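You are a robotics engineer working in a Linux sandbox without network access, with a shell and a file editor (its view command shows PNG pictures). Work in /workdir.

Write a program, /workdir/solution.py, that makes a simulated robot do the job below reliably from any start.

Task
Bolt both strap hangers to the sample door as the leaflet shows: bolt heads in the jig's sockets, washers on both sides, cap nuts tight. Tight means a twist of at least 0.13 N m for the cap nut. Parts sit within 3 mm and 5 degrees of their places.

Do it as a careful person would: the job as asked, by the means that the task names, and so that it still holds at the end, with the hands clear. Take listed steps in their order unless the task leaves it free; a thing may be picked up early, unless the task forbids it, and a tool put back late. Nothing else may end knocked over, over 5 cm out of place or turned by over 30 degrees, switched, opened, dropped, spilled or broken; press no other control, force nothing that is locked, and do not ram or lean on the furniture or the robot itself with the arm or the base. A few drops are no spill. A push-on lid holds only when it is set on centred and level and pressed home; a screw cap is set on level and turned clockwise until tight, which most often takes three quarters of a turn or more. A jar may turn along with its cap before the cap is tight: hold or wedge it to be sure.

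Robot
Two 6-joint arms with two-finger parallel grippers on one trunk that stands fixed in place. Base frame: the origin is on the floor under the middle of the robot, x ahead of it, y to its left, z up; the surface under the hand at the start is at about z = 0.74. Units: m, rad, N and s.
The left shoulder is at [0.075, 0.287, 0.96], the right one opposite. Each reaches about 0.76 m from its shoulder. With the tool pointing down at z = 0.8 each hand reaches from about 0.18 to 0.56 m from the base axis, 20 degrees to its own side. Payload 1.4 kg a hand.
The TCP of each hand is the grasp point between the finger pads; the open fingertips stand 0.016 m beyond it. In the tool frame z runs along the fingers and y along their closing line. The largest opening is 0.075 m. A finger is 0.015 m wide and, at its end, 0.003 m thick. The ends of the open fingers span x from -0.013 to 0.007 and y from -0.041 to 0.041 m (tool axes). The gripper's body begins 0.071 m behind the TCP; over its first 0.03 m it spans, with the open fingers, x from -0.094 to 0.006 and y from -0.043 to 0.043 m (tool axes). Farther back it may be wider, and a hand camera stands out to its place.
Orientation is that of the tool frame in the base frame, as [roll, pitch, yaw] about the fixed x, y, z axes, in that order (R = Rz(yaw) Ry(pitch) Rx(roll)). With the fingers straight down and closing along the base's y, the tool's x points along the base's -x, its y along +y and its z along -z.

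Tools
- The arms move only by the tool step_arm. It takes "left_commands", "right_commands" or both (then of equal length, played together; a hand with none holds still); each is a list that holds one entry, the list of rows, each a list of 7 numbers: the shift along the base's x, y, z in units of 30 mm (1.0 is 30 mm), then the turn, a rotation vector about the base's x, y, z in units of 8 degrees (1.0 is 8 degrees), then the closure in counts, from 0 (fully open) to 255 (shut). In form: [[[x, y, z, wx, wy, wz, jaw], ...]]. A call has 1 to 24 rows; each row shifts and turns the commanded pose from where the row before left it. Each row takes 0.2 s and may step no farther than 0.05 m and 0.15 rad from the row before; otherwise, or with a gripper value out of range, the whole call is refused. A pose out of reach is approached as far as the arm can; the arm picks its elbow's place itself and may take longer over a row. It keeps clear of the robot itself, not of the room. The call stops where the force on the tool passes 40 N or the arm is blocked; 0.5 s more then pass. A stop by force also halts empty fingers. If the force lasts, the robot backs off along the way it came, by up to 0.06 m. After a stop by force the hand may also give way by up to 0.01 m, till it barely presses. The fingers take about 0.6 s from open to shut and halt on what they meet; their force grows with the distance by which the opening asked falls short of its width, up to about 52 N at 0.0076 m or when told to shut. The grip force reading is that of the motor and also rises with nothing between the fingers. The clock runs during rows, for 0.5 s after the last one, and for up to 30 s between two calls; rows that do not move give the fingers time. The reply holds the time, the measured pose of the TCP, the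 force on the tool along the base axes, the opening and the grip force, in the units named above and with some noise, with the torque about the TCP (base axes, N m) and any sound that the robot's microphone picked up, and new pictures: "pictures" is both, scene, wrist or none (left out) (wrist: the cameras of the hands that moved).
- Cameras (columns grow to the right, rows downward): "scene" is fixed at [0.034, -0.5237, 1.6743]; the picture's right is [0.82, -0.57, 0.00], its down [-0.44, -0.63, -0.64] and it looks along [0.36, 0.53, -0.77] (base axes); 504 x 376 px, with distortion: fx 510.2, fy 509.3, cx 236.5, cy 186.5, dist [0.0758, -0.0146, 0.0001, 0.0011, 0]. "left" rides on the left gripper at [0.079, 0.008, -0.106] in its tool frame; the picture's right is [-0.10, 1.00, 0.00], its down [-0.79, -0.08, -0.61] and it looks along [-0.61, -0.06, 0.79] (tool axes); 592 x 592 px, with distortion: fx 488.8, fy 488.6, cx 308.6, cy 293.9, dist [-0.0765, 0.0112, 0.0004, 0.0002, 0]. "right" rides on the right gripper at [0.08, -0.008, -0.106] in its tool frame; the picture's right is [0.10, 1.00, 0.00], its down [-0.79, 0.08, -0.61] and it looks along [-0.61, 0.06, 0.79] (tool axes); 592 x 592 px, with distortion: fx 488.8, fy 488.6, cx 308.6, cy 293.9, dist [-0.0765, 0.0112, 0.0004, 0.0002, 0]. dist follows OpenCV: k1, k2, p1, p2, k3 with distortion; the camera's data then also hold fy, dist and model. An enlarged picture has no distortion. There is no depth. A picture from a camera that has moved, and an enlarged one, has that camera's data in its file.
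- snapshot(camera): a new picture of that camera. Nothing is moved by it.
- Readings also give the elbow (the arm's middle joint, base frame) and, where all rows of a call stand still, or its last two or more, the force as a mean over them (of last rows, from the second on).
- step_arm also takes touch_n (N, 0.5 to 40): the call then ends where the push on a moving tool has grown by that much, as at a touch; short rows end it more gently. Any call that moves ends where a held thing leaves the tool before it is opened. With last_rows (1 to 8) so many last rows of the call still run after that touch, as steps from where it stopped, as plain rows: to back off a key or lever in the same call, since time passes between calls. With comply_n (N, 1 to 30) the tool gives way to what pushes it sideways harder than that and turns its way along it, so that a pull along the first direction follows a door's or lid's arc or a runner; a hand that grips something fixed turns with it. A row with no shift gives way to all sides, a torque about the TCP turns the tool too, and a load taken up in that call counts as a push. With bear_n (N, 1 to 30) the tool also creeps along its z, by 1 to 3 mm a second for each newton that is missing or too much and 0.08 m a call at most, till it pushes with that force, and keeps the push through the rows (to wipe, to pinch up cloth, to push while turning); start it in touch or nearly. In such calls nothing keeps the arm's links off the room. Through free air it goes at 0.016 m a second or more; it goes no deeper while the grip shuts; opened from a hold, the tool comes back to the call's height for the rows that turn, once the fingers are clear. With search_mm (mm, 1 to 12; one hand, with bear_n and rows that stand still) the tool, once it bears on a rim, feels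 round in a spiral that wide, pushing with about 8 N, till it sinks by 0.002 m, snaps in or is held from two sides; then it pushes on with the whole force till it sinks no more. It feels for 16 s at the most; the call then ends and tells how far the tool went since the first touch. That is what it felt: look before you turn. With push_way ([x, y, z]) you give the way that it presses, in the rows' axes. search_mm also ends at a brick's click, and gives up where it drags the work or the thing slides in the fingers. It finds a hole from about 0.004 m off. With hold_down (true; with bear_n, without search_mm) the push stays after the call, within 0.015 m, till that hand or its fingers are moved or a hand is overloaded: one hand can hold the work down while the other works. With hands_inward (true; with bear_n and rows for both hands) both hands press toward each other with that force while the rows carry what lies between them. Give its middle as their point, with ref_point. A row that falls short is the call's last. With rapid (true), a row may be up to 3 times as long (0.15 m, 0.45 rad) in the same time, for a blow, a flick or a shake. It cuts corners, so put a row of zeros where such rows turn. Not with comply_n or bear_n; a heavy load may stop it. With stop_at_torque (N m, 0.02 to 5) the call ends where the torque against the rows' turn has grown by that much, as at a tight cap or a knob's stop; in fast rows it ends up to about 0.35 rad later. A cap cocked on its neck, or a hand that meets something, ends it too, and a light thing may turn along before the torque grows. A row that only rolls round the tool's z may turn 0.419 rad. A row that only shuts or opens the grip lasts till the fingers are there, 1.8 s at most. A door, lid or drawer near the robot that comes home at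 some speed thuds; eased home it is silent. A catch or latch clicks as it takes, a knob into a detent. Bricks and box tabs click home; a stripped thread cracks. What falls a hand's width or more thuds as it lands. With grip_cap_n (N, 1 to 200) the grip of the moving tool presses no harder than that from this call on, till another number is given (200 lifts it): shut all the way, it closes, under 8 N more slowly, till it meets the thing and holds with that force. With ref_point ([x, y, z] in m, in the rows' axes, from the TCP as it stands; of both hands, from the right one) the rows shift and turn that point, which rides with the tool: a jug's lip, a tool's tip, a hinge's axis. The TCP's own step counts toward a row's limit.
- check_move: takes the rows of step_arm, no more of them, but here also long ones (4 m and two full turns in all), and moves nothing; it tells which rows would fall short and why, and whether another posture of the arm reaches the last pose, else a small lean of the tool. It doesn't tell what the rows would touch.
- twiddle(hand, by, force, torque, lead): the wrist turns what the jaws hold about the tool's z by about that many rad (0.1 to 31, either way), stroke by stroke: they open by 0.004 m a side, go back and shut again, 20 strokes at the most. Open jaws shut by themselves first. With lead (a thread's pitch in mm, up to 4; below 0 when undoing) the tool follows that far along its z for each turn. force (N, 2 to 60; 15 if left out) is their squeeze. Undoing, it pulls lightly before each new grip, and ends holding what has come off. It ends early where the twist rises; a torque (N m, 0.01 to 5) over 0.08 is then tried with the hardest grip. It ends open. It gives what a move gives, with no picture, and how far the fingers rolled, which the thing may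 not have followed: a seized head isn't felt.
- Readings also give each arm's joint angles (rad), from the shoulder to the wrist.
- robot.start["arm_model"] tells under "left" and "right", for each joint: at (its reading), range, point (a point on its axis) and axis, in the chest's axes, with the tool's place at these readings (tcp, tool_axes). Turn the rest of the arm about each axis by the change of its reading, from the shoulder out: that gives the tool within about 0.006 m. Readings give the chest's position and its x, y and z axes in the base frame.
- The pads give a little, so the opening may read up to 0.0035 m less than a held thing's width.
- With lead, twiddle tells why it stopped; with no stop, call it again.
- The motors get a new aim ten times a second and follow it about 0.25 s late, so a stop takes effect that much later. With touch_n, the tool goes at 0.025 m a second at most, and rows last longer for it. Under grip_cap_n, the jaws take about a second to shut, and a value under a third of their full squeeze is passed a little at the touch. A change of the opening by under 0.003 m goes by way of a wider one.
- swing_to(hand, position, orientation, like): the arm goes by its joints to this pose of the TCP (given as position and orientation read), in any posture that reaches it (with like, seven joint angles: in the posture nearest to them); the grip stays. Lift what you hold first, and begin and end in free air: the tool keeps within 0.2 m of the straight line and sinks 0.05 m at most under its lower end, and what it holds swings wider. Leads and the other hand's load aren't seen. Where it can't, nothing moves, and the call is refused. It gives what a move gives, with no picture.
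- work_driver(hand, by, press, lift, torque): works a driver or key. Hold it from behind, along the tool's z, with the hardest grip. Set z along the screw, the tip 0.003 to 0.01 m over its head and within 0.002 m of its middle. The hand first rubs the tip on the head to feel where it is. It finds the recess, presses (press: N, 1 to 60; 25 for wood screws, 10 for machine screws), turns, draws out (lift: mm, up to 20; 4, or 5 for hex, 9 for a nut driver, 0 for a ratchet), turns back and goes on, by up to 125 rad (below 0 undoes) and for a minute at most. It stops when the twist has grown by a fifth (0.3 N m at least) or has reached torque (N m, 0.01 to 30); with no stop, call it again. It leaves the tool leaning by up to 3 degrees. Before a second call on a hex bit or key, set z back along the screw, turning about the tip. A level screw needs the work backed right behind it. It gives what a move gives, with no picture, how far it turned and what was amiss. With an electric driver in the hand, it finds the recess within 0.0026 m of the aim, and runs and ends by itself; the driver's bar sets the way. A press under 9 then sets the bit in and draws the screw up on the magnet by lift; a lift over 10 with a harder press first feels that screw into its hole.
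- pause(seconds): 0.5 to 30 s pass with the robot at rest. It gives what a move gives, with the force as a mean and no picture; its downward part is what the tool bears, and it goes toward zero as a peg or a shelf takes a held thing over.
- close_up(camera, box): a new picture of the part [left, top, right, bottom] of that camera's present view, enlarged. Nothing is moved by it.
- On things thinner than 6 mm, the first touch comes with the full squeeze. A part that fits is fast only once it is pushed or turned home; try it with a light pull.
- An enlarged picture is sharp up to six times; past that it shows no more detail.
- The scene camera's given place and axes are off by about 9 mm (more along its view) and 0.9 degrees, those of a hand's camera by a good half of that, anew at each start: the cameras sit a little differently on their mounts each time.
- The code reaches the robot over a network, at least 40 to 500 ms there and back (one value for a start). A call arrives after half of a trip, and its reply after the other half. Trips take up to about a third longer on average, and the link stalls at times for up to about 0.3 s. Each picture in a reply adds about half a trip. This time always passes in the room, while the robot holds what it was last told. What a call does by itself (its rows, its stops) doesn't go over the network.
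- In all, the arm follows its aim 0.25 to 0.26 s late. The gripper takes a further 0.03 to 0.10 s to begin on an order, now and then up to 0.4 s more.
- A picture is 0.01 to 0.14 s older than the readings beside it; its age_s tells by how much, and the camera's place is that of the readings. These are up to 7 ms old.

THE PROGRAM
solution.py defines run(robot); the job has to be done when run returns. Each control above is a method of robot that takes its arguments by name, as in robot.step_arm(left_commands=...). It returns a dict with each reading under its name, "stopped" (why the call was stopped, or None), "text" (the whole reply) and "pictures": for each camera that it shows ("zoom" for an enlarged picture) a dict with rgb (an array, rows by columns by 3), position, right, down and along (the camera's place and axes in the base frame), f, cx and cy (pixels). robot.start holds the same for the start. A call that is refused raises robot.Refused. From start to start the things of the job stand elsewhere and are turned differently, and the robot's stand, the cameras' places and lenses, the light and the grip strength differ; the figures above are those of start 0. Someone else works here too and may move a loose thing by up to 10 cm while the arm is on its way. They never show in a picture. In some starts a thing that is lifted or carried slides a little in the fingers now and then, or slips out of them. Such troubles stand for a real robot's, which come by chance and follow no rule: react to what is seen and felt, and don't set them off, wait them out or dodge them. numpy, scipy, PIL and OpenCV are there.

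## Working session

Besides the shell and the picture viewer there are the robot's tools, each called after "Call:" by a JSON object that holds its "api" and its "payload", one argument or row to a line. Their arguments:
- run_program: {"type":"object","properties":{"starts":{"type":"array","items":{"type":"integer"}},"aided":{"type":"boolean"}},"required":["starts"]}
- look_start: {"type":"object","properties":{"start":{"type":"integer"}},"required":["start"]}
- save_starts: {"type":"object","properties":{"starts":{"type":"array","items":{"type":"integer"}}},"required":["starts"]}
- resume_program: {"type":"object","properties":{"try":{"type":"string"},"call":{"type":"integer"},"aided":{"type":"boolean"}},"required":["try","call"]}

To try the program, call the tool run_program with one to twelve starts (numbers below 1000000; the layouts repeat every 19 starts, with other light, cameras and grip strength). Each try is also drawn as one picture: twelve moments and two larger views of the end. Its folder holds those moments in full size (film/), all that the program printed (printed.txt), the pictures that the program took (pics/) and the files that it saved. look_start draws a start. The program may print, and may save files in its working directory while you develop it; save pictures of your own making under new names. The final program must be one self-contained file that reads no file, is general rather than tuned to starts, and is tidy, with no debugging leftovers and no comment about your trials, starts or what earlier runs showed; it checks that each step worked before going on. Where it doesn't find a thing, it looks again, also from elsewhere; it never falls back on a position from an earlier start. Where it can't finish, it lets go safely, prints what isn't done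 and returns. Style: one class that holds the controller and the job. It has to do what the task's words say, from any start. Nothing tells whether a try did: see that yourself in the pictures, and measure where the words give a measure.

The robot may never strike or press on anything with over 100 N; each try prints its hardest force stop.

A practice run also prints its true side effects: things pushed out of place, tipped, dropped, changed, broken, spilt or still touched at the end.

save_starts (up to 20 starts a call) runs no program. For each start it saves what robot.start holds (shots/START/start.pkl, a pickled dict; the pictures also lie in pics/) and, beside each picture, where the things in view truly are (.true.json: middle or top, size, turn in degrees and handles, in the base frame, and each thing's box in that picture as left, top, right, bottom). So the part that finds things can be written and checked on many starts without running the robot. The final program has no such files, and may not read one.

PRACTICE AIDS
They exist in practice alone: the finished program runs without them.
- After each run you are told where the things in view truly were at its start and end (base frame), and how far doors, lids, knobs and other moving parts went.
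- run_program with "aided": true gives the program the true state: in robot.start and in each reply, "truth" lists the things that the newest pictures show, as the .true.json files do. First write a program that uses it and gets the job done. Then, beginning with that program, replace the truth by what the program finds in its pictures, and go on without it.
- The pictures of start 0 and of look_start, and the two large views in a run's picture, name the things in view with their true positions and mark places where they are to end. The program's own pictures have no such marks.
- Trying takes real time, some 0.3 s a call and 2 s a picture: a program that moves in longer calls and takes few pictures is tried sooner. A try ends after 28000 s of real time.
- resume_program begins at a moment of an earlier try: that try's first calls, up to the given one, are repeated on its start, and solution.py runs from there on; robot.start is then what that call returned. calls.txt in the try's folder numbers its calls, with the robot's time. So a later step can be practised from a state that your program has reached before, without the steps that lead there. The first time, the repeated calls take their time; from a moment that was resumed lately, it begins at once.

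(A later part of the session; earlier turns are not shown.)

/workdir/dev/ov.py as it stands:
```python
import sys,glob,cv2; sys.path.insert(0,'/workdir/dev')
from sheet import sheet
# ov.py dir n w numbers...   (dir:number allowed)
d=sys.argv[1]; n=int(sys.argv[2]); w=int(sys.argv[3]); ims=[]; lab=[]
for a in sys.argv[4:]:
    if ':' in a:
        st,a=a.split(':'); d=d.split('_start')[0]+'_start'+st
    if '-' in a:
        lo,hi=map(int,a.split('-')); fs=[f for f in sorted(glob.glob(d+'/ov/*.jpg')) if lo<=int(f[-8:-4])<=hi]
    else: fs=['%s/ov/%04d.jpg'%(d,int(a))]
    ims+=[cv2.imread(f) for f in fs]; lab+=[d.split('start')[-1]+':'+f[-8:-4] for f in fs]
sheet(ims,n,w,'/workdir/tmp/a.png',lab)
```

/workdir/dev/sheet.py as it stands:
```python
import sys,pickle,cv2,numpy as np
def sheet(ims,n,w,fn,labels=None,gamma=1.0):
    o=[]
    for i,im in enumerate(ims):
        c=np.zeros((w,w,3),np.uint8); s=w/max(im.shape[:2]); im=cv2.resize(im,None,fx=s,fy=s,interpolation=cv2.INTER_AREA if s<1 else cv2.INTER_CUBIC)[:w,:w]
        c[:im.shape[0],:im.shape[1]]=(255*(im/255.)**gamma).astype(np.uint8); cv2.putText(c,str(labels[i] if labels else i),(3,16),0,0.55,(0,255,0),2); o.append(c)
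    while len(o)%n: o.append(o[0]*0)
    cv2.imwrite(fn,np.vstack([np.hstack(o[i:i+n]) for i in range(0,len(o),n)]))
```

Call:
{"api": "run_program", "payload": {
  "starts": [0,1,2,3,12]
}}

```text
start 0: the program ran to its end; ended at 462 s after 311 calls; force stops 0; side effects: none; picture: runs/015_start0/film.png
truly, at the start (base frame, m): sample door middle [0.398, 0.349, 0.77], turned -89.0 degrees; strap hanger middle [0.697, 0.378, 0.756], turned 1.0 degrees; strap hanger middle [0.782, 0.379, 0.756], turned 1.0 degrees; door bolt middle [0.578, -0.137, 0.77], turned -77.0 degrees; black washer middle [0.519, -0.146, 0.762], turned -81.0 degrees; black washer middle [0.465, -0.155, 0.762], turned -81.0 degrees; door bolt middle [0.586, -0.184, 0.77], turned -90.0 degrees; black washer middle [0.527, -0.194, 0.762], turned -81.0 degrees; black washer middle [0.472, -0.203, 0.762], turned -81.0 degrees; door bolt middle [0.594, -0.232, 0.77], turned -67.0 degrees; black washer middle [0.534, -0.241, 0.762], turned -81.0 degrees; black washer middle [0.48, -0.25, 0.762], turned -81.0 degrees; door bolt middle [0.601, -0.279, 0.77], turned -83.0 degrees; black washer middle [0.542, -0.289, 0.762], turned -81.0 degrees; black washer middle [0.487, -0.297, 0.762], turned -81.0 degrees; cap nut middle [0.411, -0.164, 0.762], turned -81.0 degrees
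truly, at the end (base frame, m): sample door middle [0.4, 0.353, 0.77], turned -88.0 degrees; strap hanger middle [0.697, 0.378, 0.756], turned 1.0 degrees; strap hanger middle [0.782, 0.379, 0.756], turned 1.0 degrees; door bolt middle [0.533, 0.155, 0.78], turned -30.0 degrees; black washer middle [0.593, 0.155, 0.765], turned -40.0 degrees; black washer middle [0.533, 0.155, 0.765], turned -52.0 degrees; door bolt middle [0.593, 0.155, 0.78], turned -29.0 degrees; black washer middle [0.472, -0.202, 0.762], turned -81.0 degrees; door bolt middle [0.533, -0.045, 0.78], turned -30.0 degrees; door bolt middle [0.593, -0.045, 0.78], turned -30.0 degrees; black washer middle [0.594, -0.045, 0.765], turned -55.0 degrees; black washer middle [0.533, -0.046, 0.765], turned -53.0 degrees; cap nut middle [0.41, -0.164, 0.762], turned -81.0 degrees; cap nut middle [0.418, -0.211, 0.762], turned -64.0 degrees; cap nut middle [0.433, -0.306, 0.762], turned -30.0 degrees; middle plank middle [0.538, -0.379, 0.747], turned -90.0 degrees
ped in row 11 (left hand): the held thing left the tool; the commanded pose is now the measured one

calls 312 clock 459.2 real 451 cpu 61

start 1: the program ran to its end; ended at 725 s after 467 calls; force stops 0; side effects: none; picture: runs/015_start1/film.png
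truly, at the start (base frame, m): sample door middle [0.406, 0.348, 0.77], turned -103.0 degrees; strap hanger middle [0.68, 0.39, 0.756], turned -4.0 degrees; strap hanger middle [0.764, 0.384, 0.756], turned -4.0 degrees; door bolt middle [0.565, -0.111, 0.77], turned -76.0 degrees; black washer middle [0.506, -0.122, 0.762], turned -80.0 degrees; black washer middle [0.452, -0.131, 0.762], turned -80.0 degrees; door bolt middle [0.573, -0.159, 0.77], turned -89.0 degrees; black washer middle [0.514, -0.169, 0.762], turned -80.0 degrees; black washer middle [0.46, -0.178, 0.762], turned -80.0 degrees; door bolt middle [0.582, -0.206, 0.77], turned -66.0 degrees; black washer middle [0.522, -0.216, 0.762], turned -80.0 degrees; black washer middle [0.468, -0.226, 0.762], turned -80.0 degrees; door bolt middle [0.59, -0.253, 0.77], turned -82.0 degrees; black washer middle [0.531, -0.264, 0.762], turned -80.0 degrees; black washer middle [0.476, -0.273, 0.762], turned -80.0 degrees; cap nut middle [0.398, -0.141, 0.762], turned -80.0 degrees
truly, at the end (base frame, m): sample door middle [0.519, 0.054, 0.787], turned -90.0 degrees; strap hanger middle [0.607, -0.044, 0.779], turned -90.0 degrees; strap hanger middle [0.55, 0.332, 0.756], turned -8.0 degrees; door bolt middle [0.533, 0.155, 0.78], turned -30.0 degrees; door bolt middle [0.593, 0.155, 0.78], turned -30.0 degrees; black washer middle [0.514, -0.169, 0.762], turned -80.0 degrees; black washer middle [0.46, -0.179, 0.762], turned -80.0 degrees; door bolt middle [0.533, -0.045, 0.78], turned -30.0 degrees; black washer middle [0.522, -0.216, 0.762], turned -80.0 degrees; black washer middle [0.468, -0.226, 0.762], turned -80.0 degrees; door bolt middle [0.593, -0.045, 0.78], turned -90.0 degrees; cap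 nut middle [0.397, -0.141, 0.762], turned -80.0 degrees; cap nut middle [0.406, -0.188, 0.762], turned -63.0 degrees; cap nut middle [0.414, -0.235, 0.762], turned -46.0 degrees; cap nut middle [0.422, -0.282, 0.762], turned -29.0 degrees; rest batten middle [0.716, 0.308, 0.751], turned -94.0 degrees
raise RuntimeError(f"a {part.kind} is not where it was")
RuntimeError: a hanger is not where it was

calls 467 clock 724.6 real 742 cpu 85

start 2: the program ran to its end; ended at 331 s after 239 calls; force stops 0; side effects: none; picture: runs/015_start2/film.png
truly, at the start (base frame, m): sample door middle [0.446, 0.341, 0.77], turned -97.0 degrees; strap hanger middle [0.711, 0.419, 0.756], turned 3.0 degrees; strap hanger middle [0.795, 0.424, 0.756], turned 3.0 degrees; door bolt middle [0.495, -0.124, 0.77], turned -77.0 degrees; black washer middle [0.436, -0.133, 0.762], turned -81.0 degrees; black washer middle [0.382, -0.142, 0.762], turned -81.0 degrees; door bolt middle [0.503, -0.171, 0.77], turned -90.0 degrees; black washer middle [0.444, -0.181, 0.762], turned -81.0 degrees; black washer middle [0.39, -0.19, 0.762], turned -81.0 degrees; door bolt middle [0.511, -0.218, 0.77], turned -67.0 degrees; black washer middle [0.452, -0.228, 0.762], turned -81.0 degrees; black washer middle [0.397, -0.237, 0.762], turned -81.0 degrees; door bolt middle [0.519, -0.266, 0.77], turned -83.0 degrees; black washer middle [0.46, -0.276, 0.762], turned -81.0 degrees; black washer middle [0.405, -0.285, 0.762], turned -81.0 degrees; cap nut middle [0.328, -0.151, 0.762], turned -81.0 degrees
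truly, at the end (base frame, m): sample door middle [0.446, 0.341, 0.77], turned -97.0 degrees; strap hanger middle [0.711, 0.419, 0.756], turned 3.0 degrees; strap hanger middle [0.795, 0.424, 0.756], turned 3.0 degrees; door bolt middle [0.495, -0.124, 0.77], turned -77.0 degrees; black washer middle [0.436, -0.134, 0.762], turned -81.0 degrees; black washer middle [0.382, -0.142, 0.762], turned -81.0 degrees; door bolt middle [0.503, -0.171, 0.77], turned -90.0 degrees; black washer middle [0.444, -0.181, 0.762], turned -81.0 degrees; black washer middle [0.39, -0.19, 0.762], turned -81.0 degrees; door bolt middle [0.533, -0.045, 0.78], turned -34.0 degrees; black washer middle [0.452, -0.228, 0.762], turned -81.0 degrees; black washer middle [0.397, -0.237, 0.762], turned -81.0 degrees; door bolt middle [0.519, -0.266, 0.77], turned -83.0 degrees; black washer middle [0.459, -0.276, 0.762], turned -81.0 degrees; black washer middle [0.405, -0.285, 0.762], turned -81.0 degrees; cap nut middle [0.533, -0.045, 0.808], turned -27.0 degrees
calls 239 clock 330.7 real 305 cpu 33

start 3: the program ran to its end; ended at 118 s after 68 calls; force stops 0; side effects: none; picture: runs/015_start3/film.png
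truly, at the start (base frame, m): sample door middle [0.503, 0.385, 0.77], turned -85.0 degrees; strap hanger middle [0.675, 0.391, 0.756], turned 7.0 degrees; strap hanger middle [0.759, 0.401, 0.756], turned 7.0 degrees; door bolt middle [0.604, -0.142, 0.77], turned -84.0 degrees; black washer middle [0.544, -0.144, 0.762], turned -88.0 degrees; black washer middle [0.489, -0.145, 0.762], turned -88.0 degrees; door bolt middle [0.605, -0.19, 0.77], turned -97.0 degrees; black washer middle [0.545, -0.192, 0.762], turned -88.0 degrees; black washer middle [0.49, -0.193, 0.762], turned -88.0 degrees; door bolt middle [0.607, -0.238, 0.77], turned -74.0 degrees; black washer middle [0.547, -0.24, 0.762], turned -88.0 degrees; black washer middle [0.492, -0.241, 0.762], turned -88.0 degrees; door bolt middle [0.608, -0.286, 0.77], turned -90.0 degrees; black washer middle [0.548, -0.288, 0.762], turned -88.0 degrees; black washer middle [0.493, -0.289, 0.762], turned -88.0 degrees; cap nut middle [0.434, -0.147, 0.762], turned -88.0 degrees
truly, at the end (base frame, m): sample door middle [0.513, 0.311, 0.778], turned -86.0 degrees; strap hanger middle [0.675, 0.391, 0.756], turned 7.0 degrees; strap hanger middle [0.759, 0.401, 0.756], turned 7.0 degrees; door bolt middle [0.604, -0.142, 0.77], turned -84.0 degrees; black washer middle [0.544, -0.144, 0.762], turned -88.0 degrees; black washer middle [0.489, -0.145, 0.762], turned -88.0 degrees; door bolt middle [0.605, -0.19, 0.77], turned -97.0 degrees; black washer middle [0.545, -0.192, 0.762], turned -88.0 degrees; black washer middle [0.49, -0.193, 0.762], turned -88.0 degrees; door bolt middle [0.607, -0.238, 0.77], turned -74.0 degrees; black washer middle [0.547, -0.24, 0.762], turned -88.0 degrees; black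 washer middle [0.492, -0.241, 0.762], turned -88.0 degrees; door bolt middle [0.608, -0.286, 0.77], turned -90.0 degrees; black washer middle [0.309, 0.157, 0.741], turned -5.0 degrees; black washer middle [0.493, -0.289, 0.762], turned -88.0 degrees; cap nut middle [0.434, -0.147, 0.762], turned -88.0 degrees
ped in row 17 (left hand): the held thing left the tool; the commanded pose is now the measured one

calls 69 clock 114.0 real 127 cpu 18

start 12: the program ran to its end; ended at 283 s after 153 calls; force stops 0; side effects: none; picture: runs/015_start12/film.png
truly, at the start (base frame, m): sample door middle [0.451, 0.345, 0.77], turned -97.0 degrees; strap hanger middle [0.728, 0.39, 0.756], turned 23.0 degrees; strap hanger middle [0.806, 0.423, 0.756], turned 23.0 degrees; door bolt middle [0.57, -0.147, 0.77], turned -86.0 degrees; black washer middle [0.51, -0.146, 0.762], turned -90.0 degrees; black washer middle [0.455, -0.146, 0.762], turned -90.0 degrees; door bolt middle [0.57, -0.195, 0.77], turned -99.0 degrees; black washer middle [0.51, -0.194, 0.762], turned -90.0 degrees; black washer middle [0.455, -0.194, 0.762], turned -90.0 degrees; door bolt middle [0.57, -0.243, 0.77], turned -76.0 degrees; black washer middle [0.51, -0.242, 0.762], turned -90.0 degrees; black washer middle [0.455, -0.242, 0.762], turned -90.0 degrees; door bolt middle [0.569, -0.291, 0.77], turned -92.0 degrees; black washer middle [0.509, -0.29, 0.762], turned -90.0 degrees; black washer middle [0.454, -0.29, 0.762], turned -90.0 degrees; cap nut middle [0.4, -0.146, 0.762], turned -90.0 degrees
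truly, at the end (base frame, m): sample door middle [0.515, 0.057, 0.785], turned -90.0 degrees; strap hanger middle [0.317, 0.043, 0.75], turned -34.0 degrees; strap hanger middle [0.552, 0.336, 0.75], turned -7.0 degrees; door bolt middle [0.57, -0.147, 0.77], turned -86.0 degrees; black washer middle [0.51, -0.146, 0.762], turned -90.0 degrees; black washer middle [0.455, -0.146, 0.762], turned -90.0 degrees; door bolt middle [0.57, -0.195, 0.77], turned -99.0 degrees; black washer middle [0.51, -0.194, 0.762], turned -90.0 degrees; black washer middle [0.455, -0.194, 0.762], turned -90.0 degrees; door bolt middle [0.57, -0.243, 0.77], turned -76.0 degrees; black washer middle [0.455, -0.242, 0.762], turned -90.0 degrees; door bolt middle [0.569, -0.291, 0.77], turned -92.0 degrees; black washer middle [0.306, 0.157, 0.741], turned -6.0 degrees; black washer middle [0.454, -0.29, 0.762], turned -90.0 degrees; cap nut middle [0.4, -0.146, 0.762], turned -90.0 degrees; cap nut middle [0.4, -0.194, 0.762], turned -73.0 degrees
calls 153 clock 282.9 real 254 cpu 30
```

```bash
cd /workdir; grep -E "RESULT|sunk" runs/015_start0/log.txt | cut -c1-100; grep -A22 "PICK left door" runs/015_start0/log.txt | grep -v pulse| cut -c1-170;  grep -A22 "PICK left door" runs/015_start3/log.txt | grep -v pulse | cut -c1-170; echo; grep -E "RESULT|sunk" runs/015_start1/log.txt | cut -c1-100
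```

```text
39 65s sunk [-0.1   0.14 -4.26  0.39 -0.04 -0.46]
42 70s RESULT bolt True [-0.13 -0.06 -0.01 -0.04 -0.06  4.91]
63 98s sunk [-0.15 -0.06 -4.45 -0.14  0.43  0.48]
66 102s RESULT bolt True [-0.16 -0.09 -0.02 -0.02 -0.09  2.85]
86 131s RESULT bolt True [-0.99 -0.71 -0.05  0.09 -0.12  0.1 ]
112 167s sunk [-0.7   0.21 -3.68 -0.41  0.2   0.34]
115 171s RESULT bolt True [-0.04 -0.06  0.   -0.02 -0.11  3.85]
140 212s RESULT bolt True [-0.34 -0.2  -0.04  0.07 -0.1   0.56]
167 248s sunk [-0.61  0.25 -3.68  0.5  -0.17 -0.31]
170 252s RESULT bolt True [-0.13 -0.11  0.   -0.02 -0.26 -2.72]
195 289s sunk [-1.78 -0.87 -2.87  0.33 -1.78  1.12]
198 293s RESULT washer True [ 0.19 -0.19  0.07  0.48 -2.87 -0.03]
222 325s sunk [-1.25 -0.45 -2.84  0.2  -1.16  0.28]
225 330s RESULT washer True [ 0.12 -0.7  -0.06 -0.36 -1.56 -0.01]
245 358s RESULT washer True [-2.99 -0.02 -0.02  0.03 -0.04  1.58]
270 397s sunk [-0.94  0.27 -2.88  0.73  0.08 -1.91]
273 401s RESULT washer True [-0.05 -0.12  0.02 -1.2  -1.58  0.  ]
295 437s sunk [-1.6   0.68 -4.71  1.87 -1.36 -0.69]
298 442s RESULT washer True [-0.23 -0.08  0.   -1.31 -1.72 -0.01]
298 442s PICK left door [406.53 347.92 739.93] [1, 27]
298 442s   pic 298 left f978 finger:0.85 table:0.73 washer:0.86[-0.2,-0.,-0.2]
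299 446s   move left 14 miss mrad [ 0.76 -4.93  7.78  6.73  2.29  0.34] mm [-3.9  -0.74 -0.83]
300 446s   pic 300 left f489 finger:0.87 table:0.81 door:0.70[-0.2,0.3,0.,]
301 448s   move left 4 miss mrad [-1.85 -3.81  6.29 12.58 -0.57  2.01] mm [-4.81 -1.26 -1.09]
302 448s   pic 302 left f489 finger:0.87 table:0.84 door:0.65[-0.2,0.2,0.3]
304 451s  trim 2 [ 4.4  1.2  0.2  0.1 -0.7  0.3] -> [ 0.7  0.1  0.6 -0.1  0.2 -0.2]
305 451s  trim 0 [ 0.8  0.3  0.6 -0.2  0.1 -0.3] -> [ 0.8  0.3  0.6 -0.2  0.1 -0.3]
305 451s   pic 305 left f489 finger:0.89 table:0.82 door:0.71[,0.3,-0.,,0.,]
306 453s   lower [ 0.9  9.4 -0.3  1.5  0.7 -0.5] gap 28.0 grip 0.0
307 455s   lower [-0.4  6.3 -0.2 -0.7 -0.9 -0.1] gap 28.0 grip 0.1
307 455s  lower 6.4 got 5.1
307 455s  trim 0 [-0.6  0.1 -1.3 -0.2  0.5 -0.3] -> [-0.6  0.1 -1.3 -0.2  0.5 -0.3]
308 457s   set_jaws [ 1.5 -0.1  0.   0.1  1.   1. ] gap 13.7 grip 51.8
309 457s   pic 309 left f489 finger:0.88 table:0.83 door:0.73[-0.2,0.1,-0.3]
310 459s   move left 7 miss mrad [ 0.63 -5.68 -5.7  16.65  0.78 -0.75] mm [-0.95 -0.1   2.32]
310 459s  in hand [26.42 -0.26 54.92] tilt 0.2
312 459s FAILED Traceback (most recent call last):
  File "solution.py", line 1473, in run
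    space['scenario'](job, start)
    ~~~~~~~~~~~~~~~~~^^^^^^^^^^^^
57 99s PICK left door [506.2  382.07 739.99] [5, 24]
57 99s   pic 57 left f985 finger:0.76 table:0.00(no) washer:0.84[-0.4,0.5,0.8]
58 103s   move left 18 miss mrad [ 0.67 -0.09  7.08  5.53  1.44  1.44] mm [-3.69 -0.6  -2.31]
59 103s   pic 59 left f489 finger:0.76 table:0.82 door:0.69[,0.1,0.4,-0.4]
60 105s   move left 4 miss mrad [-2.72  6.96  1.72  4.87 -2.86 -5.9 ] mm [-2.63 -1.55 -3.8 ]
61 105s   pic 61 left f489 finger:0.00(no) table:0.73 door:0.58[-0.1,0.1,-0.6]
62 107s  trim 1 [ 2.1  1.3  2.9  0.3 -0.6 -0.1] -> [ 0.6 -0.3  1.8 -0.2 -0.2 -0.2]
63 107s  trim 0 [ 0.7 -0.1  1.8 -0.2 -0.2 -0.3] -> [ 0.7 -0.1  1.8 -0.2 -0.2 -0.3]
63 107s   pic 63 left f489 finger:0.00(no) table:0.76 door:0.61[-0.,,0.1,-0.,]
64 109s   lower [-0.9 14.5  0.3  0.6 -2.  -1.4] gap 28.1 grip 0.1
64 109s  lower 5.2 got 6.4
64 109s  trim 0 [ 0.4 -0.5  1.2 -0.3 -0.2 -0.3] -> [ 0.4 -0.5  1.2 -0.3 -0.2 -0.3]
65 111s   set_jaws [-1.  -0.   0.1 -0.  -0.3 -0.7] gap 13.8 grip 57.2
66 111s   pic 66 left f489 finger:0.00(no) table:0.84 door:0.68[-0.1,0.2,-0.1]
67 114s   move left 7 miss mrad [-0.19  5.89 -8.52 -0.98  1.3   0.79] mm [ 2.46  0.2  -0.05]
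67 114s  in hand [21.39 -0.26 54.22] tilt 0.2
69 114s FAILED Traceback (most recent call last):
  File "solution.py", line 1473, in run
    space['scenario'](job, start)
    ~~~~~~~~~~~~~~~~~^^^^^^^^^^^^
  File "<string>", line 44, in scenario
  File "solution.py", line 1153, in carry

37 66s sunk [ 0.65  0.35 -4.53  0.7  -0.49  0.22]
40 70s RESULT bolt True [ 0.11  0.19  0.02 -0.02  0.07  2.06]
64 104s sunk [ 0.06  0.11 -2.81 -0.03  0.66 -0.63]
67 108s RESULT bolt True [-0.14 -0.08 -0.   -0.03 -0.16 -1.62]
87 140s RESULT bolt True [-0.3  -0.05 -0.06  0.14 -0.16  0.09]
109 174s sunk [-0.65  0.14 -2.59 -0.05  0.11  0.36]
112 179s RESULT bolt True [-0.01  0.02 -0.   -0.03 -0.1   1.34]
131 212s RESULT bolt True [-0.99  0.21 -0.06  0.16 -0.18 -0.54]
149 242s sunk [-0.22  0.31 -1.97 -0.24 -0.12  0.11]
152 246s RESULT bolt True [-0.01  0.07 -0.01 -0.09 -0.19 -0.39]
179 285s sunk [-1.2  -0.3  -4.49 -2.51 -0.68  0.52]
182 290s RESULT washer True [ 0.    0.84  0.07  1.82 -2.06 -0.03]
204 322s sunk [-1.44 -0.52 -6.7  -2.22 -1.48  0.12]
207 326s RESULT washer True [ 0.25 -0.14  0.04  1.34 -3.28 -0.01]
237 372s sunk [-1.25  0.23 -3.91  1.38 -1.01 -0.17]
240 377s RESULT washer True [ 0.   -0.18  0.01 -1.65 -2.53 -0.02]
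261 410s sunk [-1.99  0.5  -6.73 -0.79  1.18  0.85]
264 414s RESULT washer True [-0.37 -0.01 -0.05 -0.58 -0.3  -0.  ]
299 462s sunk [-0.71  0.98 -5.02 -0.21  0.94 -0.07]
333 501s RESULT door True [ 1.16 -0.86  0.28  0.04  0.03  0.16]
394 603s RESULT hanger True [ 5.11  3.27  0.56  0.17 -0.08  1.67]
424 652s sunk [-0.6  -0.72 -4.04 -0.56  0.82 -0.22]
438 672s RESULT hanger True [ 0.55  0.83  0.6   0.06 -0.25  0.07]
```

```bash
cd /workdir && grep -A300 "PICK right nut" runs/015_start2/log.txt | grep -vE "pulse|trim" | cut -c1-150 | head -90;  grep "NUT" runs/015_start2/log.txt | tail -12
```

```text
41 66s PICK right nut [ 324.44 -152.81  751.8 ] [29, 24]
41 66s   pic 41 right f997 finger:0.84 table:0.82 bolt:0.79[0.3,0.1,0.,]
42 71s   move right 20 miss mrad [-0.11 -2.18  0.78  8.85 -1.44  3.43] mm [-2.   -0.69 -0.13]
43 71s   pic 43 right f640 finger:0.86 table:0.78 nut:0.58[0.1,0.1,0.2]
44 71s   pic 44 right f1506 finger:0.83 table:0.79 nut:0.58[0.2,0.1,0.1] nut:0.58[0.2,0.1,0.1] nut:0.59[0.1,0.1,0.1] nut:0.58[0.2,0.1,0.1] nut:0.57[0.
45 75s   move right 7 miss mrad [-1.88 -2.46 -5.66  1.79 -6.93 -7.47] mm [1.84 1.44 1.84]
46 75s   pic 46 right f1039 finger:0.87 table:0.77 nut:0.71[-0.,0.,0.]
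47 77s   lower [-2.4 33.6  1.1 -3.3 -1.3 -0.7] gap 33.0 grip 0.0
47 77s  lower 10.2 got 9.4
48 79s   set_jaws [ 1.3 -0.6  0.   0.3 -0.2 -0.5] gap 16.5 grip 33.6
49 79s   pic 49 right f1058 finger:0.76 table:0.80 nut:0.65[0.,0.2,0.2]
50 82s   move right 7 miss mrad [-0.79  0.3   3.95  3.62  0.28 -3.78] mm [-2.   -1.73 -1.26]
50 82s  in hand [ 8.   -0.03 20.05] tilt 0.8
51 86s   move right 18 miss mrad [ 2.1  -3.53  7.89  0.49  6.5   8.07] mm [-2.   -0.6  -0.77]
52 86s   pic 52 right f489 finger:0.87 table:0.82 nut:0.87[,0.,,0.3,-0.1]
53 88s   move right 4 miss mrad [-0.04  2.49  1.58  6.52 -0.34 -5.08] mm [-1.9  -1.11 -2.16]
54 88s   pic 54 right f1060 finger:0.83 table:0.82 nut:0.79[0.,0.1,0.1]
58 92s   pic 58 right f1059 finger:0.83 table:0.82 nut:0.82[0.,0.2,0.1]
69 102s   pic 69 right f1058 finger:0.81 table:0.83 nut:0.83[0.,0.2,0.,]
80 115s   pic 80 right f1056 finger:0.83 table:0.83 nut:0.83[-0.,,0.1,-0.,]
91 126s   pic 91 right f1055 finger:0.83 table:0.83 nut:0.85[-0.,,0.1,-0.,]
102 138s   pic 102 right f1054 finger:0.83 table:0.83 nut:0.86[-0.,,0.1,-0.,]
113 148s   pic 113 right f1052 finger:0.83 table:0.82 nut:0.86[-0.,,0.1,-0.1]
124 161s   pic 124 right f1051 finger:0.83 table:0.83 nut:0.86[-0.,,0.1,-0.1]
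135 174s   lower [ 0.2  0.6  2.2 -1.5  0.7 -0.1] gap 16.5 grip 34.0
136 175s   lower [ 2.5 -0.1 -0.  -0.5  1.7  0.5] gap 16.5 grip 33.5
137 177s   lower [ 0.4  0.1  0.  -0.1  0.1  0.3] gap 16.5 grip 33.7
137 177s  lower 6.8 got 0.9
138 177s NUT set [-0.47 -0.41 43.98  5.77 -9.26 58.72] [-0.36 -0.1   0.01  0.3  -0.47 65.22]
138 177s   pic 138 right f1050 finger:0.83 table:0.82 nut:0.86[-0.,,0.,-0.1]
139 180s   move right 12 miss mrad [-2.43 -6.43 -2.67  6.95 -4.59 -6.39] mm [ 0.28 -0.73  3.66]
139 180s 518, 0.916, 0.0, 1.131, 0.681, 1.744, 0.527]
right_elbow: [0.259, -0.1859, 1.1211]
right joints allow a turn about the tool's z of: [1.396, -2.618]
chest position: [-0.0, 0.0002, 0.9598]
chest axes: [[1.0, 0.0, 0.0], [0.0, 1.0, 0.0], [0.0, 0.0, 1.0]]
140 180s NUT turned 0 [ -0.35   0.22  43.89   0.66 -12.97   1.52] [-0.22 -0.04  0.16  0.2   0.29 66.12]
140 180s   pic 140 right f778 finger:0.84 table:0.84 nut:0.77[,0.1,0.1,-0.2]
141 182s   set_jaws [-1.9  0.1 -1.5  0.4 -0.5 -0.1] gap 31.9 grip 0.1
142 185s   move right 12 miss mrad [-0.   -2.33 -2.1   3.69  6.66  4.51] mm [ 0.43 -0.83  1.49]
143 185s NUT free 0 [ 0.26  0.13 43.73  6.17 -4.5   0.34] [-0.2  -0.11  0.11 -0.57  1.65 66.28]
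143 185s   pic 143 right f782 finger:0.87 table:0.82 nut:0.82[-0.3,-0.5,0.2]
146 190s   set_jaws [ 0.2  0.4 -1.4  0.7  0.   0.2] gap 16.5 grip 38.1
147 193s   move right 12 miss mrad [-0.97 -9.33  3.08  1.12 -3.64 -6.86] mm [ 0.03 -0.17  3.77]
147 193s [-0.03, 0.04, -0.01]
148 193s NUT turned 1 [  0.4   -0.57  43.68   8.06 -11.56 -58.54] [-0.16 -0.01  0.21  2.04  1.05 67.17]
148 193s   pic 148 right f781 finger:0.74 table:0.81 nut:0.76[-0.9,0.7,-0.3]
149 195s   set_jaws [-0.6 -1.1  0.2  0.6 -0.4  0.2] gap 32.5 grip 0.2
150 198s   move right 12 miss mrad [-1.29 -7.45  0.08  1.1   3.79  5.49] mm [ 1.07 -0.72  3.68]
151 198s NUT free 1 [  0.07  -0.31  43.51   8.01  -0.9  -59.56] [ 0.01  0.09  0.17  0.77 -1.42 70.32]
151 198s   pic 151 right f778 finger:0.86 table:0.83 nut:0.81[,0.4,-0.6,0.4]
155 203s   set_jaws [-0.4 -0.2 -0.3 -0.8 -0.8 -0. ] gap 16.8 grip 33.0
156 206s   move right 12 miss mrad [ 0.38 -9.79  3.31  4.81 -8.99 -8.17] mm [-1.51  0.76  3.67]
156 206s [0.06, 0.04, 0.07]
157 206s NUT turned 2 [   0.36   -0.26   43.8    15.82   -7.2  -116.68] [ 0.17  0.08  0.35  0.32 -1.16 75.02]
157 206s   pic 157 right f784 finger:0.86 table:0.81 nut:0.76[,0.,,1.8,-0.,]
158 208s   set_jaws [-0.6 -0.3 -0.3 -0.4 -0.5 -0. ] gap 31.6 grip 0.1
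159 211s   move right 12 miss mrad [-2.71 -8.2   5.15  3.41  3.75  3.28] mm [-0.21 -2.28  2.37]
160 211s NUT free 2 [   0.26   -0.07   43.21    7.38    3.   -118.55] [ 0.04  0.08  0.28  0.03  0.79 77.26]
160 211s   pic 160 right f786 finger:0.88 table:0.84 nut:0.82[,0.3,-0.7,0.3]
162 214s   set_jaws [-1.5  0.3  5.4 -3.4  1.2 -0.1] gap 16.8 grip 37.2
163 217s   move right 12 miss mrad [ -0.79  -7.03  11.69  -2.2  -15.09  -4.37] mm [-2.75  0.67  0.08]
163 217s [0.05, -0.02, 0.08]
164 217s NUT turned 3 [   0.56    0.31   42.3     9.34    2.22 -177.73] [ 0.13  0.01  0.37  0.31  0.15 78.37]
164 217s   pic 164 right f780 finger:0.81 table:0.83 nut:0.71[1.2,0.3,1.1]
165 219s   set_jaws [-0.8  0.6 -1.6  0.1  3.5  0.9] gap 31.9 grip 0.0
166 222s   move right 12 miss mrad [-0.08 -3.24 -0.75  2.51  7.21  4.8 ] mm [ 0.49 -0.94  1.6 ]
167 222s NUT free 3 [   0.42    0.19   42.59    5.25    7.97 -177.77] [ 0.02  0.11  0.43  0.14  1.12 81.08]
167 222s   pic 167 right f787 finger:0.88 table:0.84 nut:0.83[,0.9,0.1,-0.1]
169 225s   set_jaws [-0.8 -1.3  2.2  0.1 -2.1 -0.7] gap 16.5 grip 36.6
170 228s   move right 12 miss mrad [-1.67 -8.72  0.94  1.28 -4.81 -5.42] mm [ 0.58 -0.01  4.11]
170 228s [-0.07, 0.07, 0.07]
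171 228s NUT turned 4 [  0.69  -0.5   42.86 -12.73 -10.02 121.34] [ 0.01  0.08  0.6   2.    0.21 84.71]
171 228s   pic 171 right f778 finger:0.85 table:0.84 nut:0.79[-0.1,0.4,-0.5]
172 230s   set_jaws [-1.5 -0.2  0.1  0.2  0.2 -0.2] gap 31.6 grip 0.1
173 233s   move right 12 miss mrad [-1.98 -7.93  9.02 -1.02  1.65 -0.12] mm [-0.56 -1.77  1.36]
174 233s NUT free 4 [  0.29  -0.04  42.77  -0.84  -9.94 121.  ] [-0.12 -0.05  0.38  0.14  1.13 87.01]
174 233s   pic 174 right f783 finger:0.87 table:0.82 nut:0.81[0.6,0.1,0.4]
176 236s   set_jaws [-0.6  0.5 -1.5  1.7 -1.4 -0.6] gap 16.8 grip 33.2
177 239s   move right 12 miss mrad [ -1.71 -10.33   5.65   3.84 -14.73  -6.69] mm [-1.77  0.5   3.26]
177 239s [0.03, 0.0, 0.08]
178 239s NUT turned 5 [  0.37  -0.66  43.34  -7.67 -15.46  61.87] [-0.21  0.02  0.42  3.4   1.73 87.34]
178 239s   pic 178 right f782 finger:0.85 table:0.84 nut:0.80[-0.1,1.3,-0.3]
179 241s   set_jaws [-1.6 -0.2 -0.9  0.6 -1.2 -1. ] gap 31.9 grip 0.1
180 244s   move right 12 miss mrad [-0.82 -3.71 -1.41  5.15  4.14  4.23] mm [ 0.13 -1.01  1.95]
181 244s NUT free 5 [ 0.2  -0.28 42.71  3.53 -8.35 61.3 ] [-0.12 -0.    0.37  0.03  1.55 87.55]
181 244s   pic 181 right f777 finger:0.86 table:0.84 nut:0.83[,0.5,-0.8,0.6]
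183 247s   set_jaws [-0.8  0.3  0.6 -1.  -0.3  0.8] gap 16.8 grip 33.5
184 250s   move right 12 miss mrad [ -0.26  -6.42   4.88   3.92 -14.84  -6.26] mm [-2.43  1.05  1.47]
184 250s [0.07, 0.02, 0.04]
185 250s NUT turned 6 [ -0.13  -0.12  42.48   1.53 -12.24   3.68] [ 0.04  0.02  0.69  1.93  0.93 88.08]
188 255s NUT free 6 [ 0.36  0.2  42.15  5.68 -4.14  1.15] [-0.05 -0.11  0.49 -0.28  1.97 90.35]
192 262s NUT turned 7 [  0.51   0.09  41.92   7.16 -10.63 -56.98] [-0.08  0.03  0.52  2.    1.4  90.18]
195 266s NUT free 7 [  0.44   0.2   41.51   6.38  -1.   -58.92] [-0.11 -0.08  0.35  0.19  1.35 90.92]
200 274s NUT turned 8 [   0.52   -0.69   41.94   16.12   -6.99 -116.98] [-0.05  0.01  0.49  2.86  0.61 91.  ]
203 279s NUT free 8 [   0.26   -0.06   41.72    8.95    4.08 -118.51] [-0.06  0.05  0.32  0.75 -1.14 90.87]
208 286s NUT turned 9 [   0.33   -0.07   41.56   21.48    1.23 -176.72] [ 0.07  0.04  0.58  1.45  0.55 90.41]
211 291s NUT free 9 [   0.4     0.05   41.25    5.97    8.3  -178.25] [-0.09 -0.02  0.36  0.46  0.66 87.52]
222 305s NUT turned 10 [  0.84   0.11  41.48 -14.76  -9.73 122.04] [ 0.    0.01  0.64  2.22  1.92 88.81]
225 310s NUT free 10 [  0.64   0.37  40.95  -0.94  -9.98 122.12] [-0.09 -0.1   0.49 -0.35  3.38 87.59]
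231 318s NUT turned 11 [  0.92   0.19  41.02  -7.58 -12.54  61.29] [-0.07 -0.06  0.64  1.74  2.16 88.71]
234 323s NUT free 11 [ 1.02 -0.02 40.66  0.7  -8.4  59.4 ] [-0.1  -0.17  0.51 -0.5   3.38 90.14]
```

```bash
cd /workdir && python dev/ov.py runs/015_start2 4 480 46 49 54 138 143 164 231 234
```

```text
(no output)
```

View /workdir/tmp/a.png

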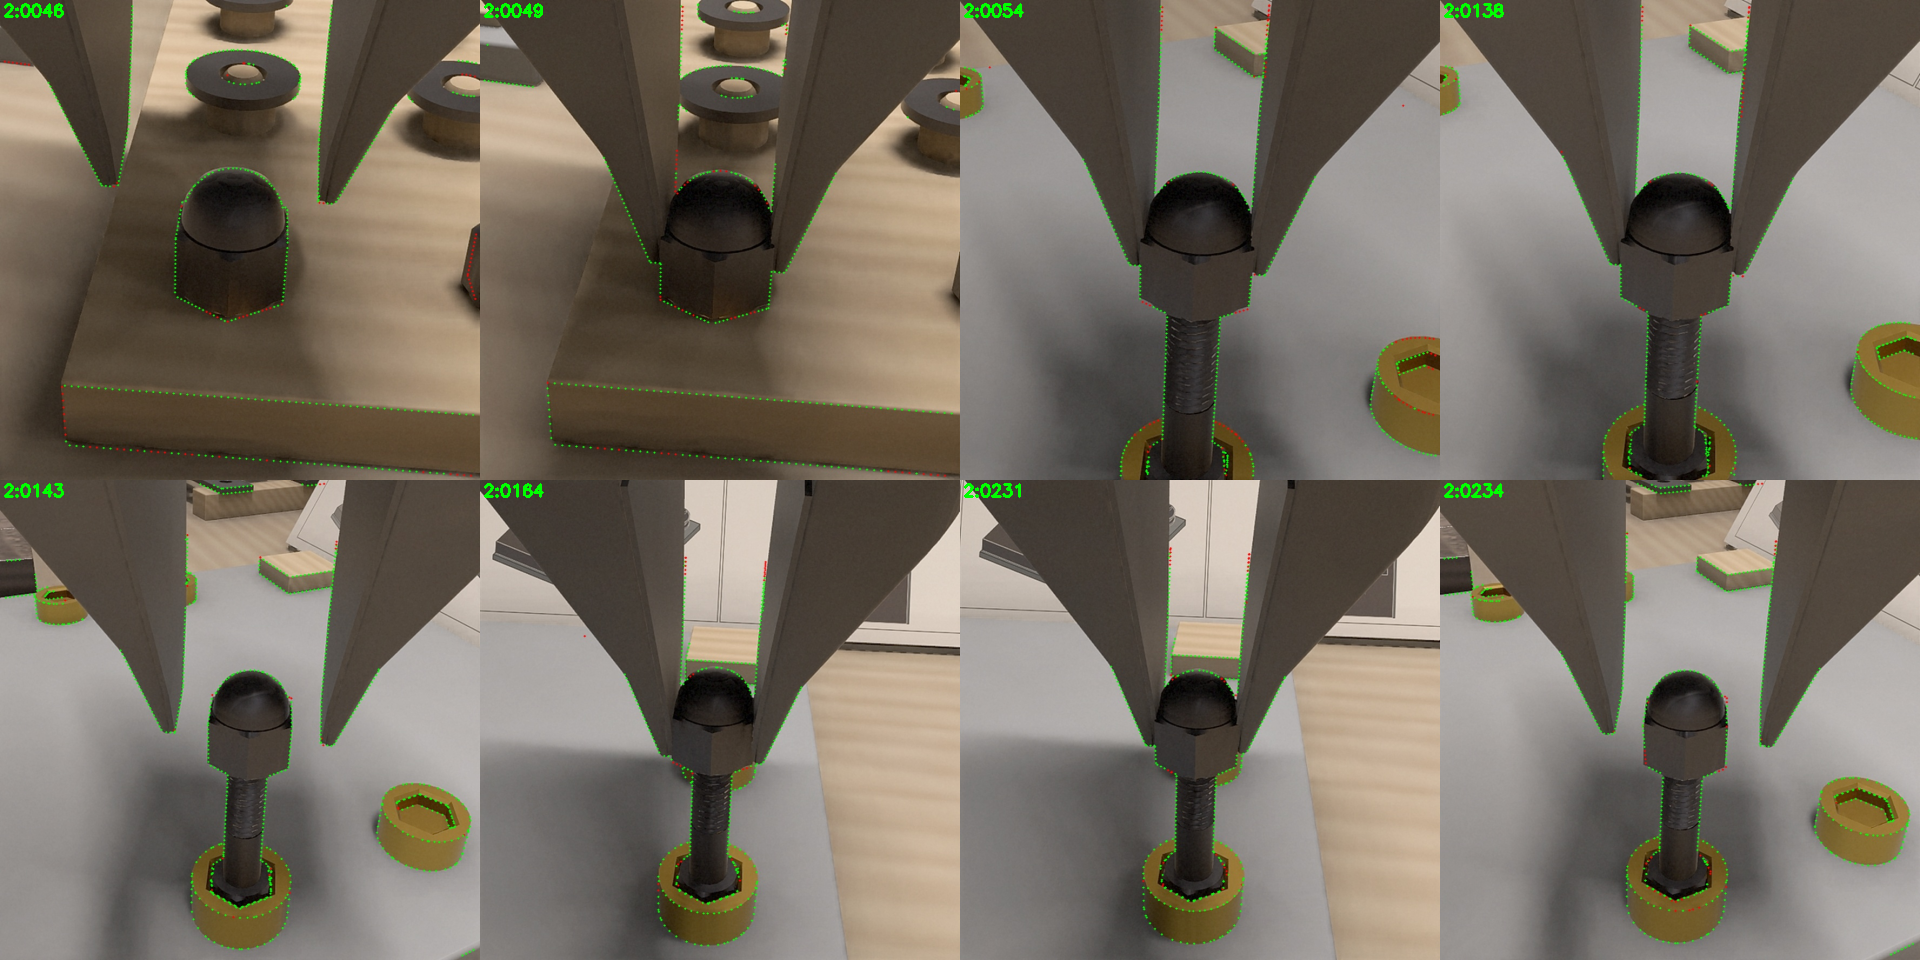

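```bash
cd /workdir && grep -A110 "PICK left door" runs/015_start1/log.txt | grep -v pulse | cut -c1-150 | sed -n 10,75p; grep -A25 "PICK left door" runs/015_start12/log.txt | grep -E "door|jaws|lower"| cut -c1-150; tail -5 runs/015_start0/calls.txt | cut -c1-400; ls runs/015_start0 runs/015_start0/film
```

```text
271 425s   lower [ 0.6 14.4 -0.   0.6 -0.3  1. ] gap 28.4 grip 0.1
272 427s   lower [ 0.7  4.3 -0.4  0.6  0.8 -0.3] gap 28.4 grip 0.0
272 427s  lower 6.7 got 6.1
272 427s  trim 0 [ 0.2 -0.7 -0.6 -0.   0.1 -0. ] -> [ 0.2 -0.7 -0.6 -0.   0.1 -0. ]
273 429s   set_jaws [ 0.1  0.3  0.4 -1.3 -0.7  0. ] gap 13.8 grip 50.7
274 429s   pic 274 left f489 finger:0.90 table:0.74 door:0.57[-0.3,0.4,0.4]
275 432s   move left 7 miss mrad [-0.41  2.37 -2.52 -1.12  0.9  -0.72] mm [ 0.95 -0.16 -0.06]
275 432s  in hand [22.26 -0.2  55.81] tilt 0.1
277 439s   move left 26 miss mrad [ 0.62 -6.15 -3.42  3.78  0.08 -2.22] mm [ 0.48 -0.01  3.91]
278 439s   pic 278 left f489 finger:0.90 table:0.00(no) door:0.72[-0.1,0.2,0.2]
279 444s   move right 16 miss mrad [-0.36 -3.27  0.49  2.33  4.49 11.75] mm [-0.5  -0.68  1.06]
280 444s   pic 280 right f489 finger:0.56 table:0.87 door:0.68[,0.4,-0.8,0.8]
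281 444s   pic 281 scene f1209 table:0.60 door:0.57[0.9,0.3,0.2]
282 446s   move left 4 miss mrad [ 3.57  2.17 -9.37 -2.13  1.67  1.3 ] mm [3.27 0.01 1.89]
283 446s   pic 283 left f489 finger:0.87 table:0.00(no) door:0.73[,0.1,0.4,-0.1]
284 446s   pic 284 right f489 finger:0.86 table:0.83 door:0.69[0.2,0.1,1.,]
285 446s   pic 285 scene f1209 table:0.71 door:0.53[,0.4,0.2,-0.,]
294 459s  trim 9 [-4.1 -0.2 -3.2  0.2  0.5 -0.2] -> [ 0.  -0.4  0.1  0.3 -0.6 -0.1]
295 459s   pic 295 left f489 finger:0.80 table:0.00(no) door:0.58[-0.,,0.1,0.,]
296 459s   pic 296 right f489 finger:0.87 table:0.84 door:0.70[0.3,0.,0.4]
297 459s  trim 0 [ 0.2 -0.5 -0.   0.3 -0.6  0. ] -> [ 0.2 -0.5 -0.   0.3 -0.6  0. ]
297 459s   pic 297 scene f1211 table:0.64 door:0.52[,0.1,0.2,-0.2]
298 462s   lower [-0.5 20.1  0.7 -3.7 -0.3  1. ] gap 13.8 grip 50.6
298 462s  lower 11.5 got 9.9
299 462s sunk [-0.71  0.98 -5.02 -0.21  0.94 -0.07]
299 462s   pic 299 left f489 finger:0.81 table:0.00(no) door:0.68[-0.,,0.,,0.1]
300 464s  trim 1 [ 0.6 -1.   0.   0.2 -0.9  0.1] -> [-0.4 -0.  -0.5  0.4 -0.7  0.1]
301 466s   lower [-0.5 13.9 -1.7 -8.2  0.4  0.5] gap 13.8 grip 51.0
302 468s   lower [ 0.4  8.9 -0.2 -7.6  0.4  0.1] gap 13.8 grip 51.0
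302 468s  lower 9.0 got 10.1
303 468s   pic 303 left f489 finger:0.76 table:0.00(no) door:0.72[0.,0.,0.]
304 468s   pic 304 right f489 finger:0.87 table:0.81 door:0.72[,0.2,-0.2,-0.2]
305 468s   pic 305 scene f1211 table:0.66 door:0.52[,0.,,0.1,-0.1]
306 470s  trim 1 [-1.   0.7  0.   0.2 -1.1  0.1] -> [-0.4  0.4 -0.8  0.2 -1.2  0.1]
307 472s   lower [  0.4   9.1  -0.3 -16.6  -0.2   0. ] gap 13.8 grip 51.3
308 474s   lower [ 0.6 13.8 -0.4 -3.4  0.7  0.3] gap 13.8 grip 50.8
308 474s  lower 9.0 got 10.3
309 474s   pic 309 left f489 finger:0.85 table:0.80 door:0.69[0.,0.,0.]
310 474s   pic 310 right f489 finger:0.87 table:0.81 door:0.64[,0.,-0.1,-0.1]
311 474s   pic 311 scene f1210 table:0.66 door:0.51[-0.,-0.,-0.3]
315 480s  trim 4 [-1.5  0.9  0.   0.1 -1.3  0. ] -> [-0.7  0.4 -1.7  0.1 -1.4  0.1]
316 481s   lower [ 0.3  8.1 -0.6 -6.5  0.4  0. ] gap 13.8 grip 50.9
317 483s   lower [ 0.   7.4  0.2 -3.5 -0.2 -0.6] gap 13.8 grip 51.0
317 483s  lower 5.4 got 7.1
318 483s   pic 318 left f489 finger:0.89 table:0.76 door:0.75[0.,0.,0.]
319 483s   pic 319 right f489 finger:0.87 table:0.83 door:0.69[,0.,-0.1,-0.,]
320 483s   pic 320 scene f1209 table:0.66 door:0.55[-0.1,-0.,-0.3]
324 489s  trim 4 [-1.1  0.8  0.  -0.1 -1.5  0.1] -> [-0.5  0.6 -0.8 -0.2 -2.   0. ]
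325 491s   lower [-0.1  7.   0.2 -6.4  0.2 -0.6] gap 13.8 grip 50.6
326 493s   lower [ 1.3  0.1  0.1 -2.  -0.5  0.9] gap 13.8 grip 51.1
327 494s   lower [ 0.2  0.1  0.  -0.1  0.   0.2] gap 13.8 grip 50.6
327 494s  lower 10.0 got 3.3
328 494s   pic 328 right f489 finger:0.86 table:0.85 door:0.67[,0.,-0.1,-0.3]
329 494s   pic 329 scene f1209 table:0.65 door:0.62[-0.3,-0.1,-0.3]
330 497s   set_jaws [-0.2  2.   0.1  2.1  1.   0.7] gap 13.8 grip 51.1
331 500s   set_jaws [-1.   0.   0.5  1.   0.5 -0.9] gap 25.9 grip 0.1
332 501s   move left 5 miss mrad [ -0.55   9.68 -15.22   3.94  -0.06   5.16] mm [ 1.76 -1.07 -0.57]
333 501s RESULT door True [ 1.16 -0.86  0.28  0.04  0.03  0.16]
333 501s   pic 333 left f489 finger:0.63 table:0.83 door:0.77[-0.8,0.9,1.,]
334 501s   pic 334 right f489 finger:0.86 table:0.84 door:0.68[0.1,0.,0.,]
335 501s CHECKPOINT door
335 501s   pic 335 scene f1209 table:0.67 door:0.56[-0.1,-0.1,-0.3]
336 507s   move right 16 miss mrad [ 6.64  1.36 -0.4  -1.21  2.09  7.32] mm [ 0.74  1.34 -0.23]
338 514s   move left 27 miss mrad [ 0.64 -7.96 -1.36 -0.38  0.35  7.62] mm [1.48 0.92 4.53]
339 514s   pic 339 left f489 finger:0.78 table:0.77 hanger:0.74[,0.4,0.3,-0.4]
340 516s   move left 4 miss mrad [ 0.62  0.94 -2.38 -1.15 -1.13  0.8 ] mm [0.58 0.75 0.38]
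54 102s PICK left door [456.89 341.85 739.99] [-8, 27]
56 107s   pic 56 left f489 finger:0.86 table:0.71 door:0.74[-0.1,0.5,-0.7]
58 109s   pic 58 left f489 finger:0.85 table:0.74 door:0.62[-0.1,-0.1,-1.,]
60 112s   pic 60 left f489 finger:0.87 table:0.74 door:0.73[-0.1,0.2,0.1]
61 115s   lower [-0.3 16.8  0.1 -0.  -0.4  0.7] gap 28.2 grip 0.0
61 115s  lower 7.3 got 6.5
62 117s   set_jaws [ 2.   0.4 -0.3  0.2  1.4  0. ] gap 13.9 grip 55.1
63 117s   pic 63 left f489 finger:0.83 table:0.74 door:0.69[-0.3,-0.1,-0.5]
67 127s   pic 67 left f489 finger:0.52 table:0.00(no) door:0.64[,0.,,0.2,-0.1]
68 130s   lower [-1.2 21.  -0.5 -0.6 -4.6 -0.1] gap 13.9 grip 54.9
69 131s   lower [-1.2  3.5 -0.3 -4.5 -6.2  0.5] gap 13.9 grip 54.7
70 133s   lower [-1.1  0.5  0.6 -0.8 -1.4 -0.2] gap 13.9 grip 54.6
70 133s  lower 21.8 got 12.0
71 135s   set_jaws [-0.2 -0.2  1.4  1.   0.6 -0.4] gap 13.9 grip 54.6
72 137s   set_jaws [-1.8  0.2  0.3  0.6 -2.6  1.2] gap 26.0 grip 0.0
307 454.9 s step_arm
308 456.7 s step_arm
309 456.8 s snapshot
310 459.2 s step_arm
311 462.1 s step_arm
runs/015_start0:
calls.txt
ck_bolts.pkl
ck_end.pkl
ck_washers.pkl
film
film.png
log.txt
moves.pkl
ov
pics
printed.txt
solution.py

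runs/015_start0/film:
00_0s.png
01_29s.png
02_45s.png
03_74s.png
04_98s.png
05_131s.png
06_160s.png
07_203s.png
08_257s.png
09_318s.png
10_374s.png
11_462s.png
```

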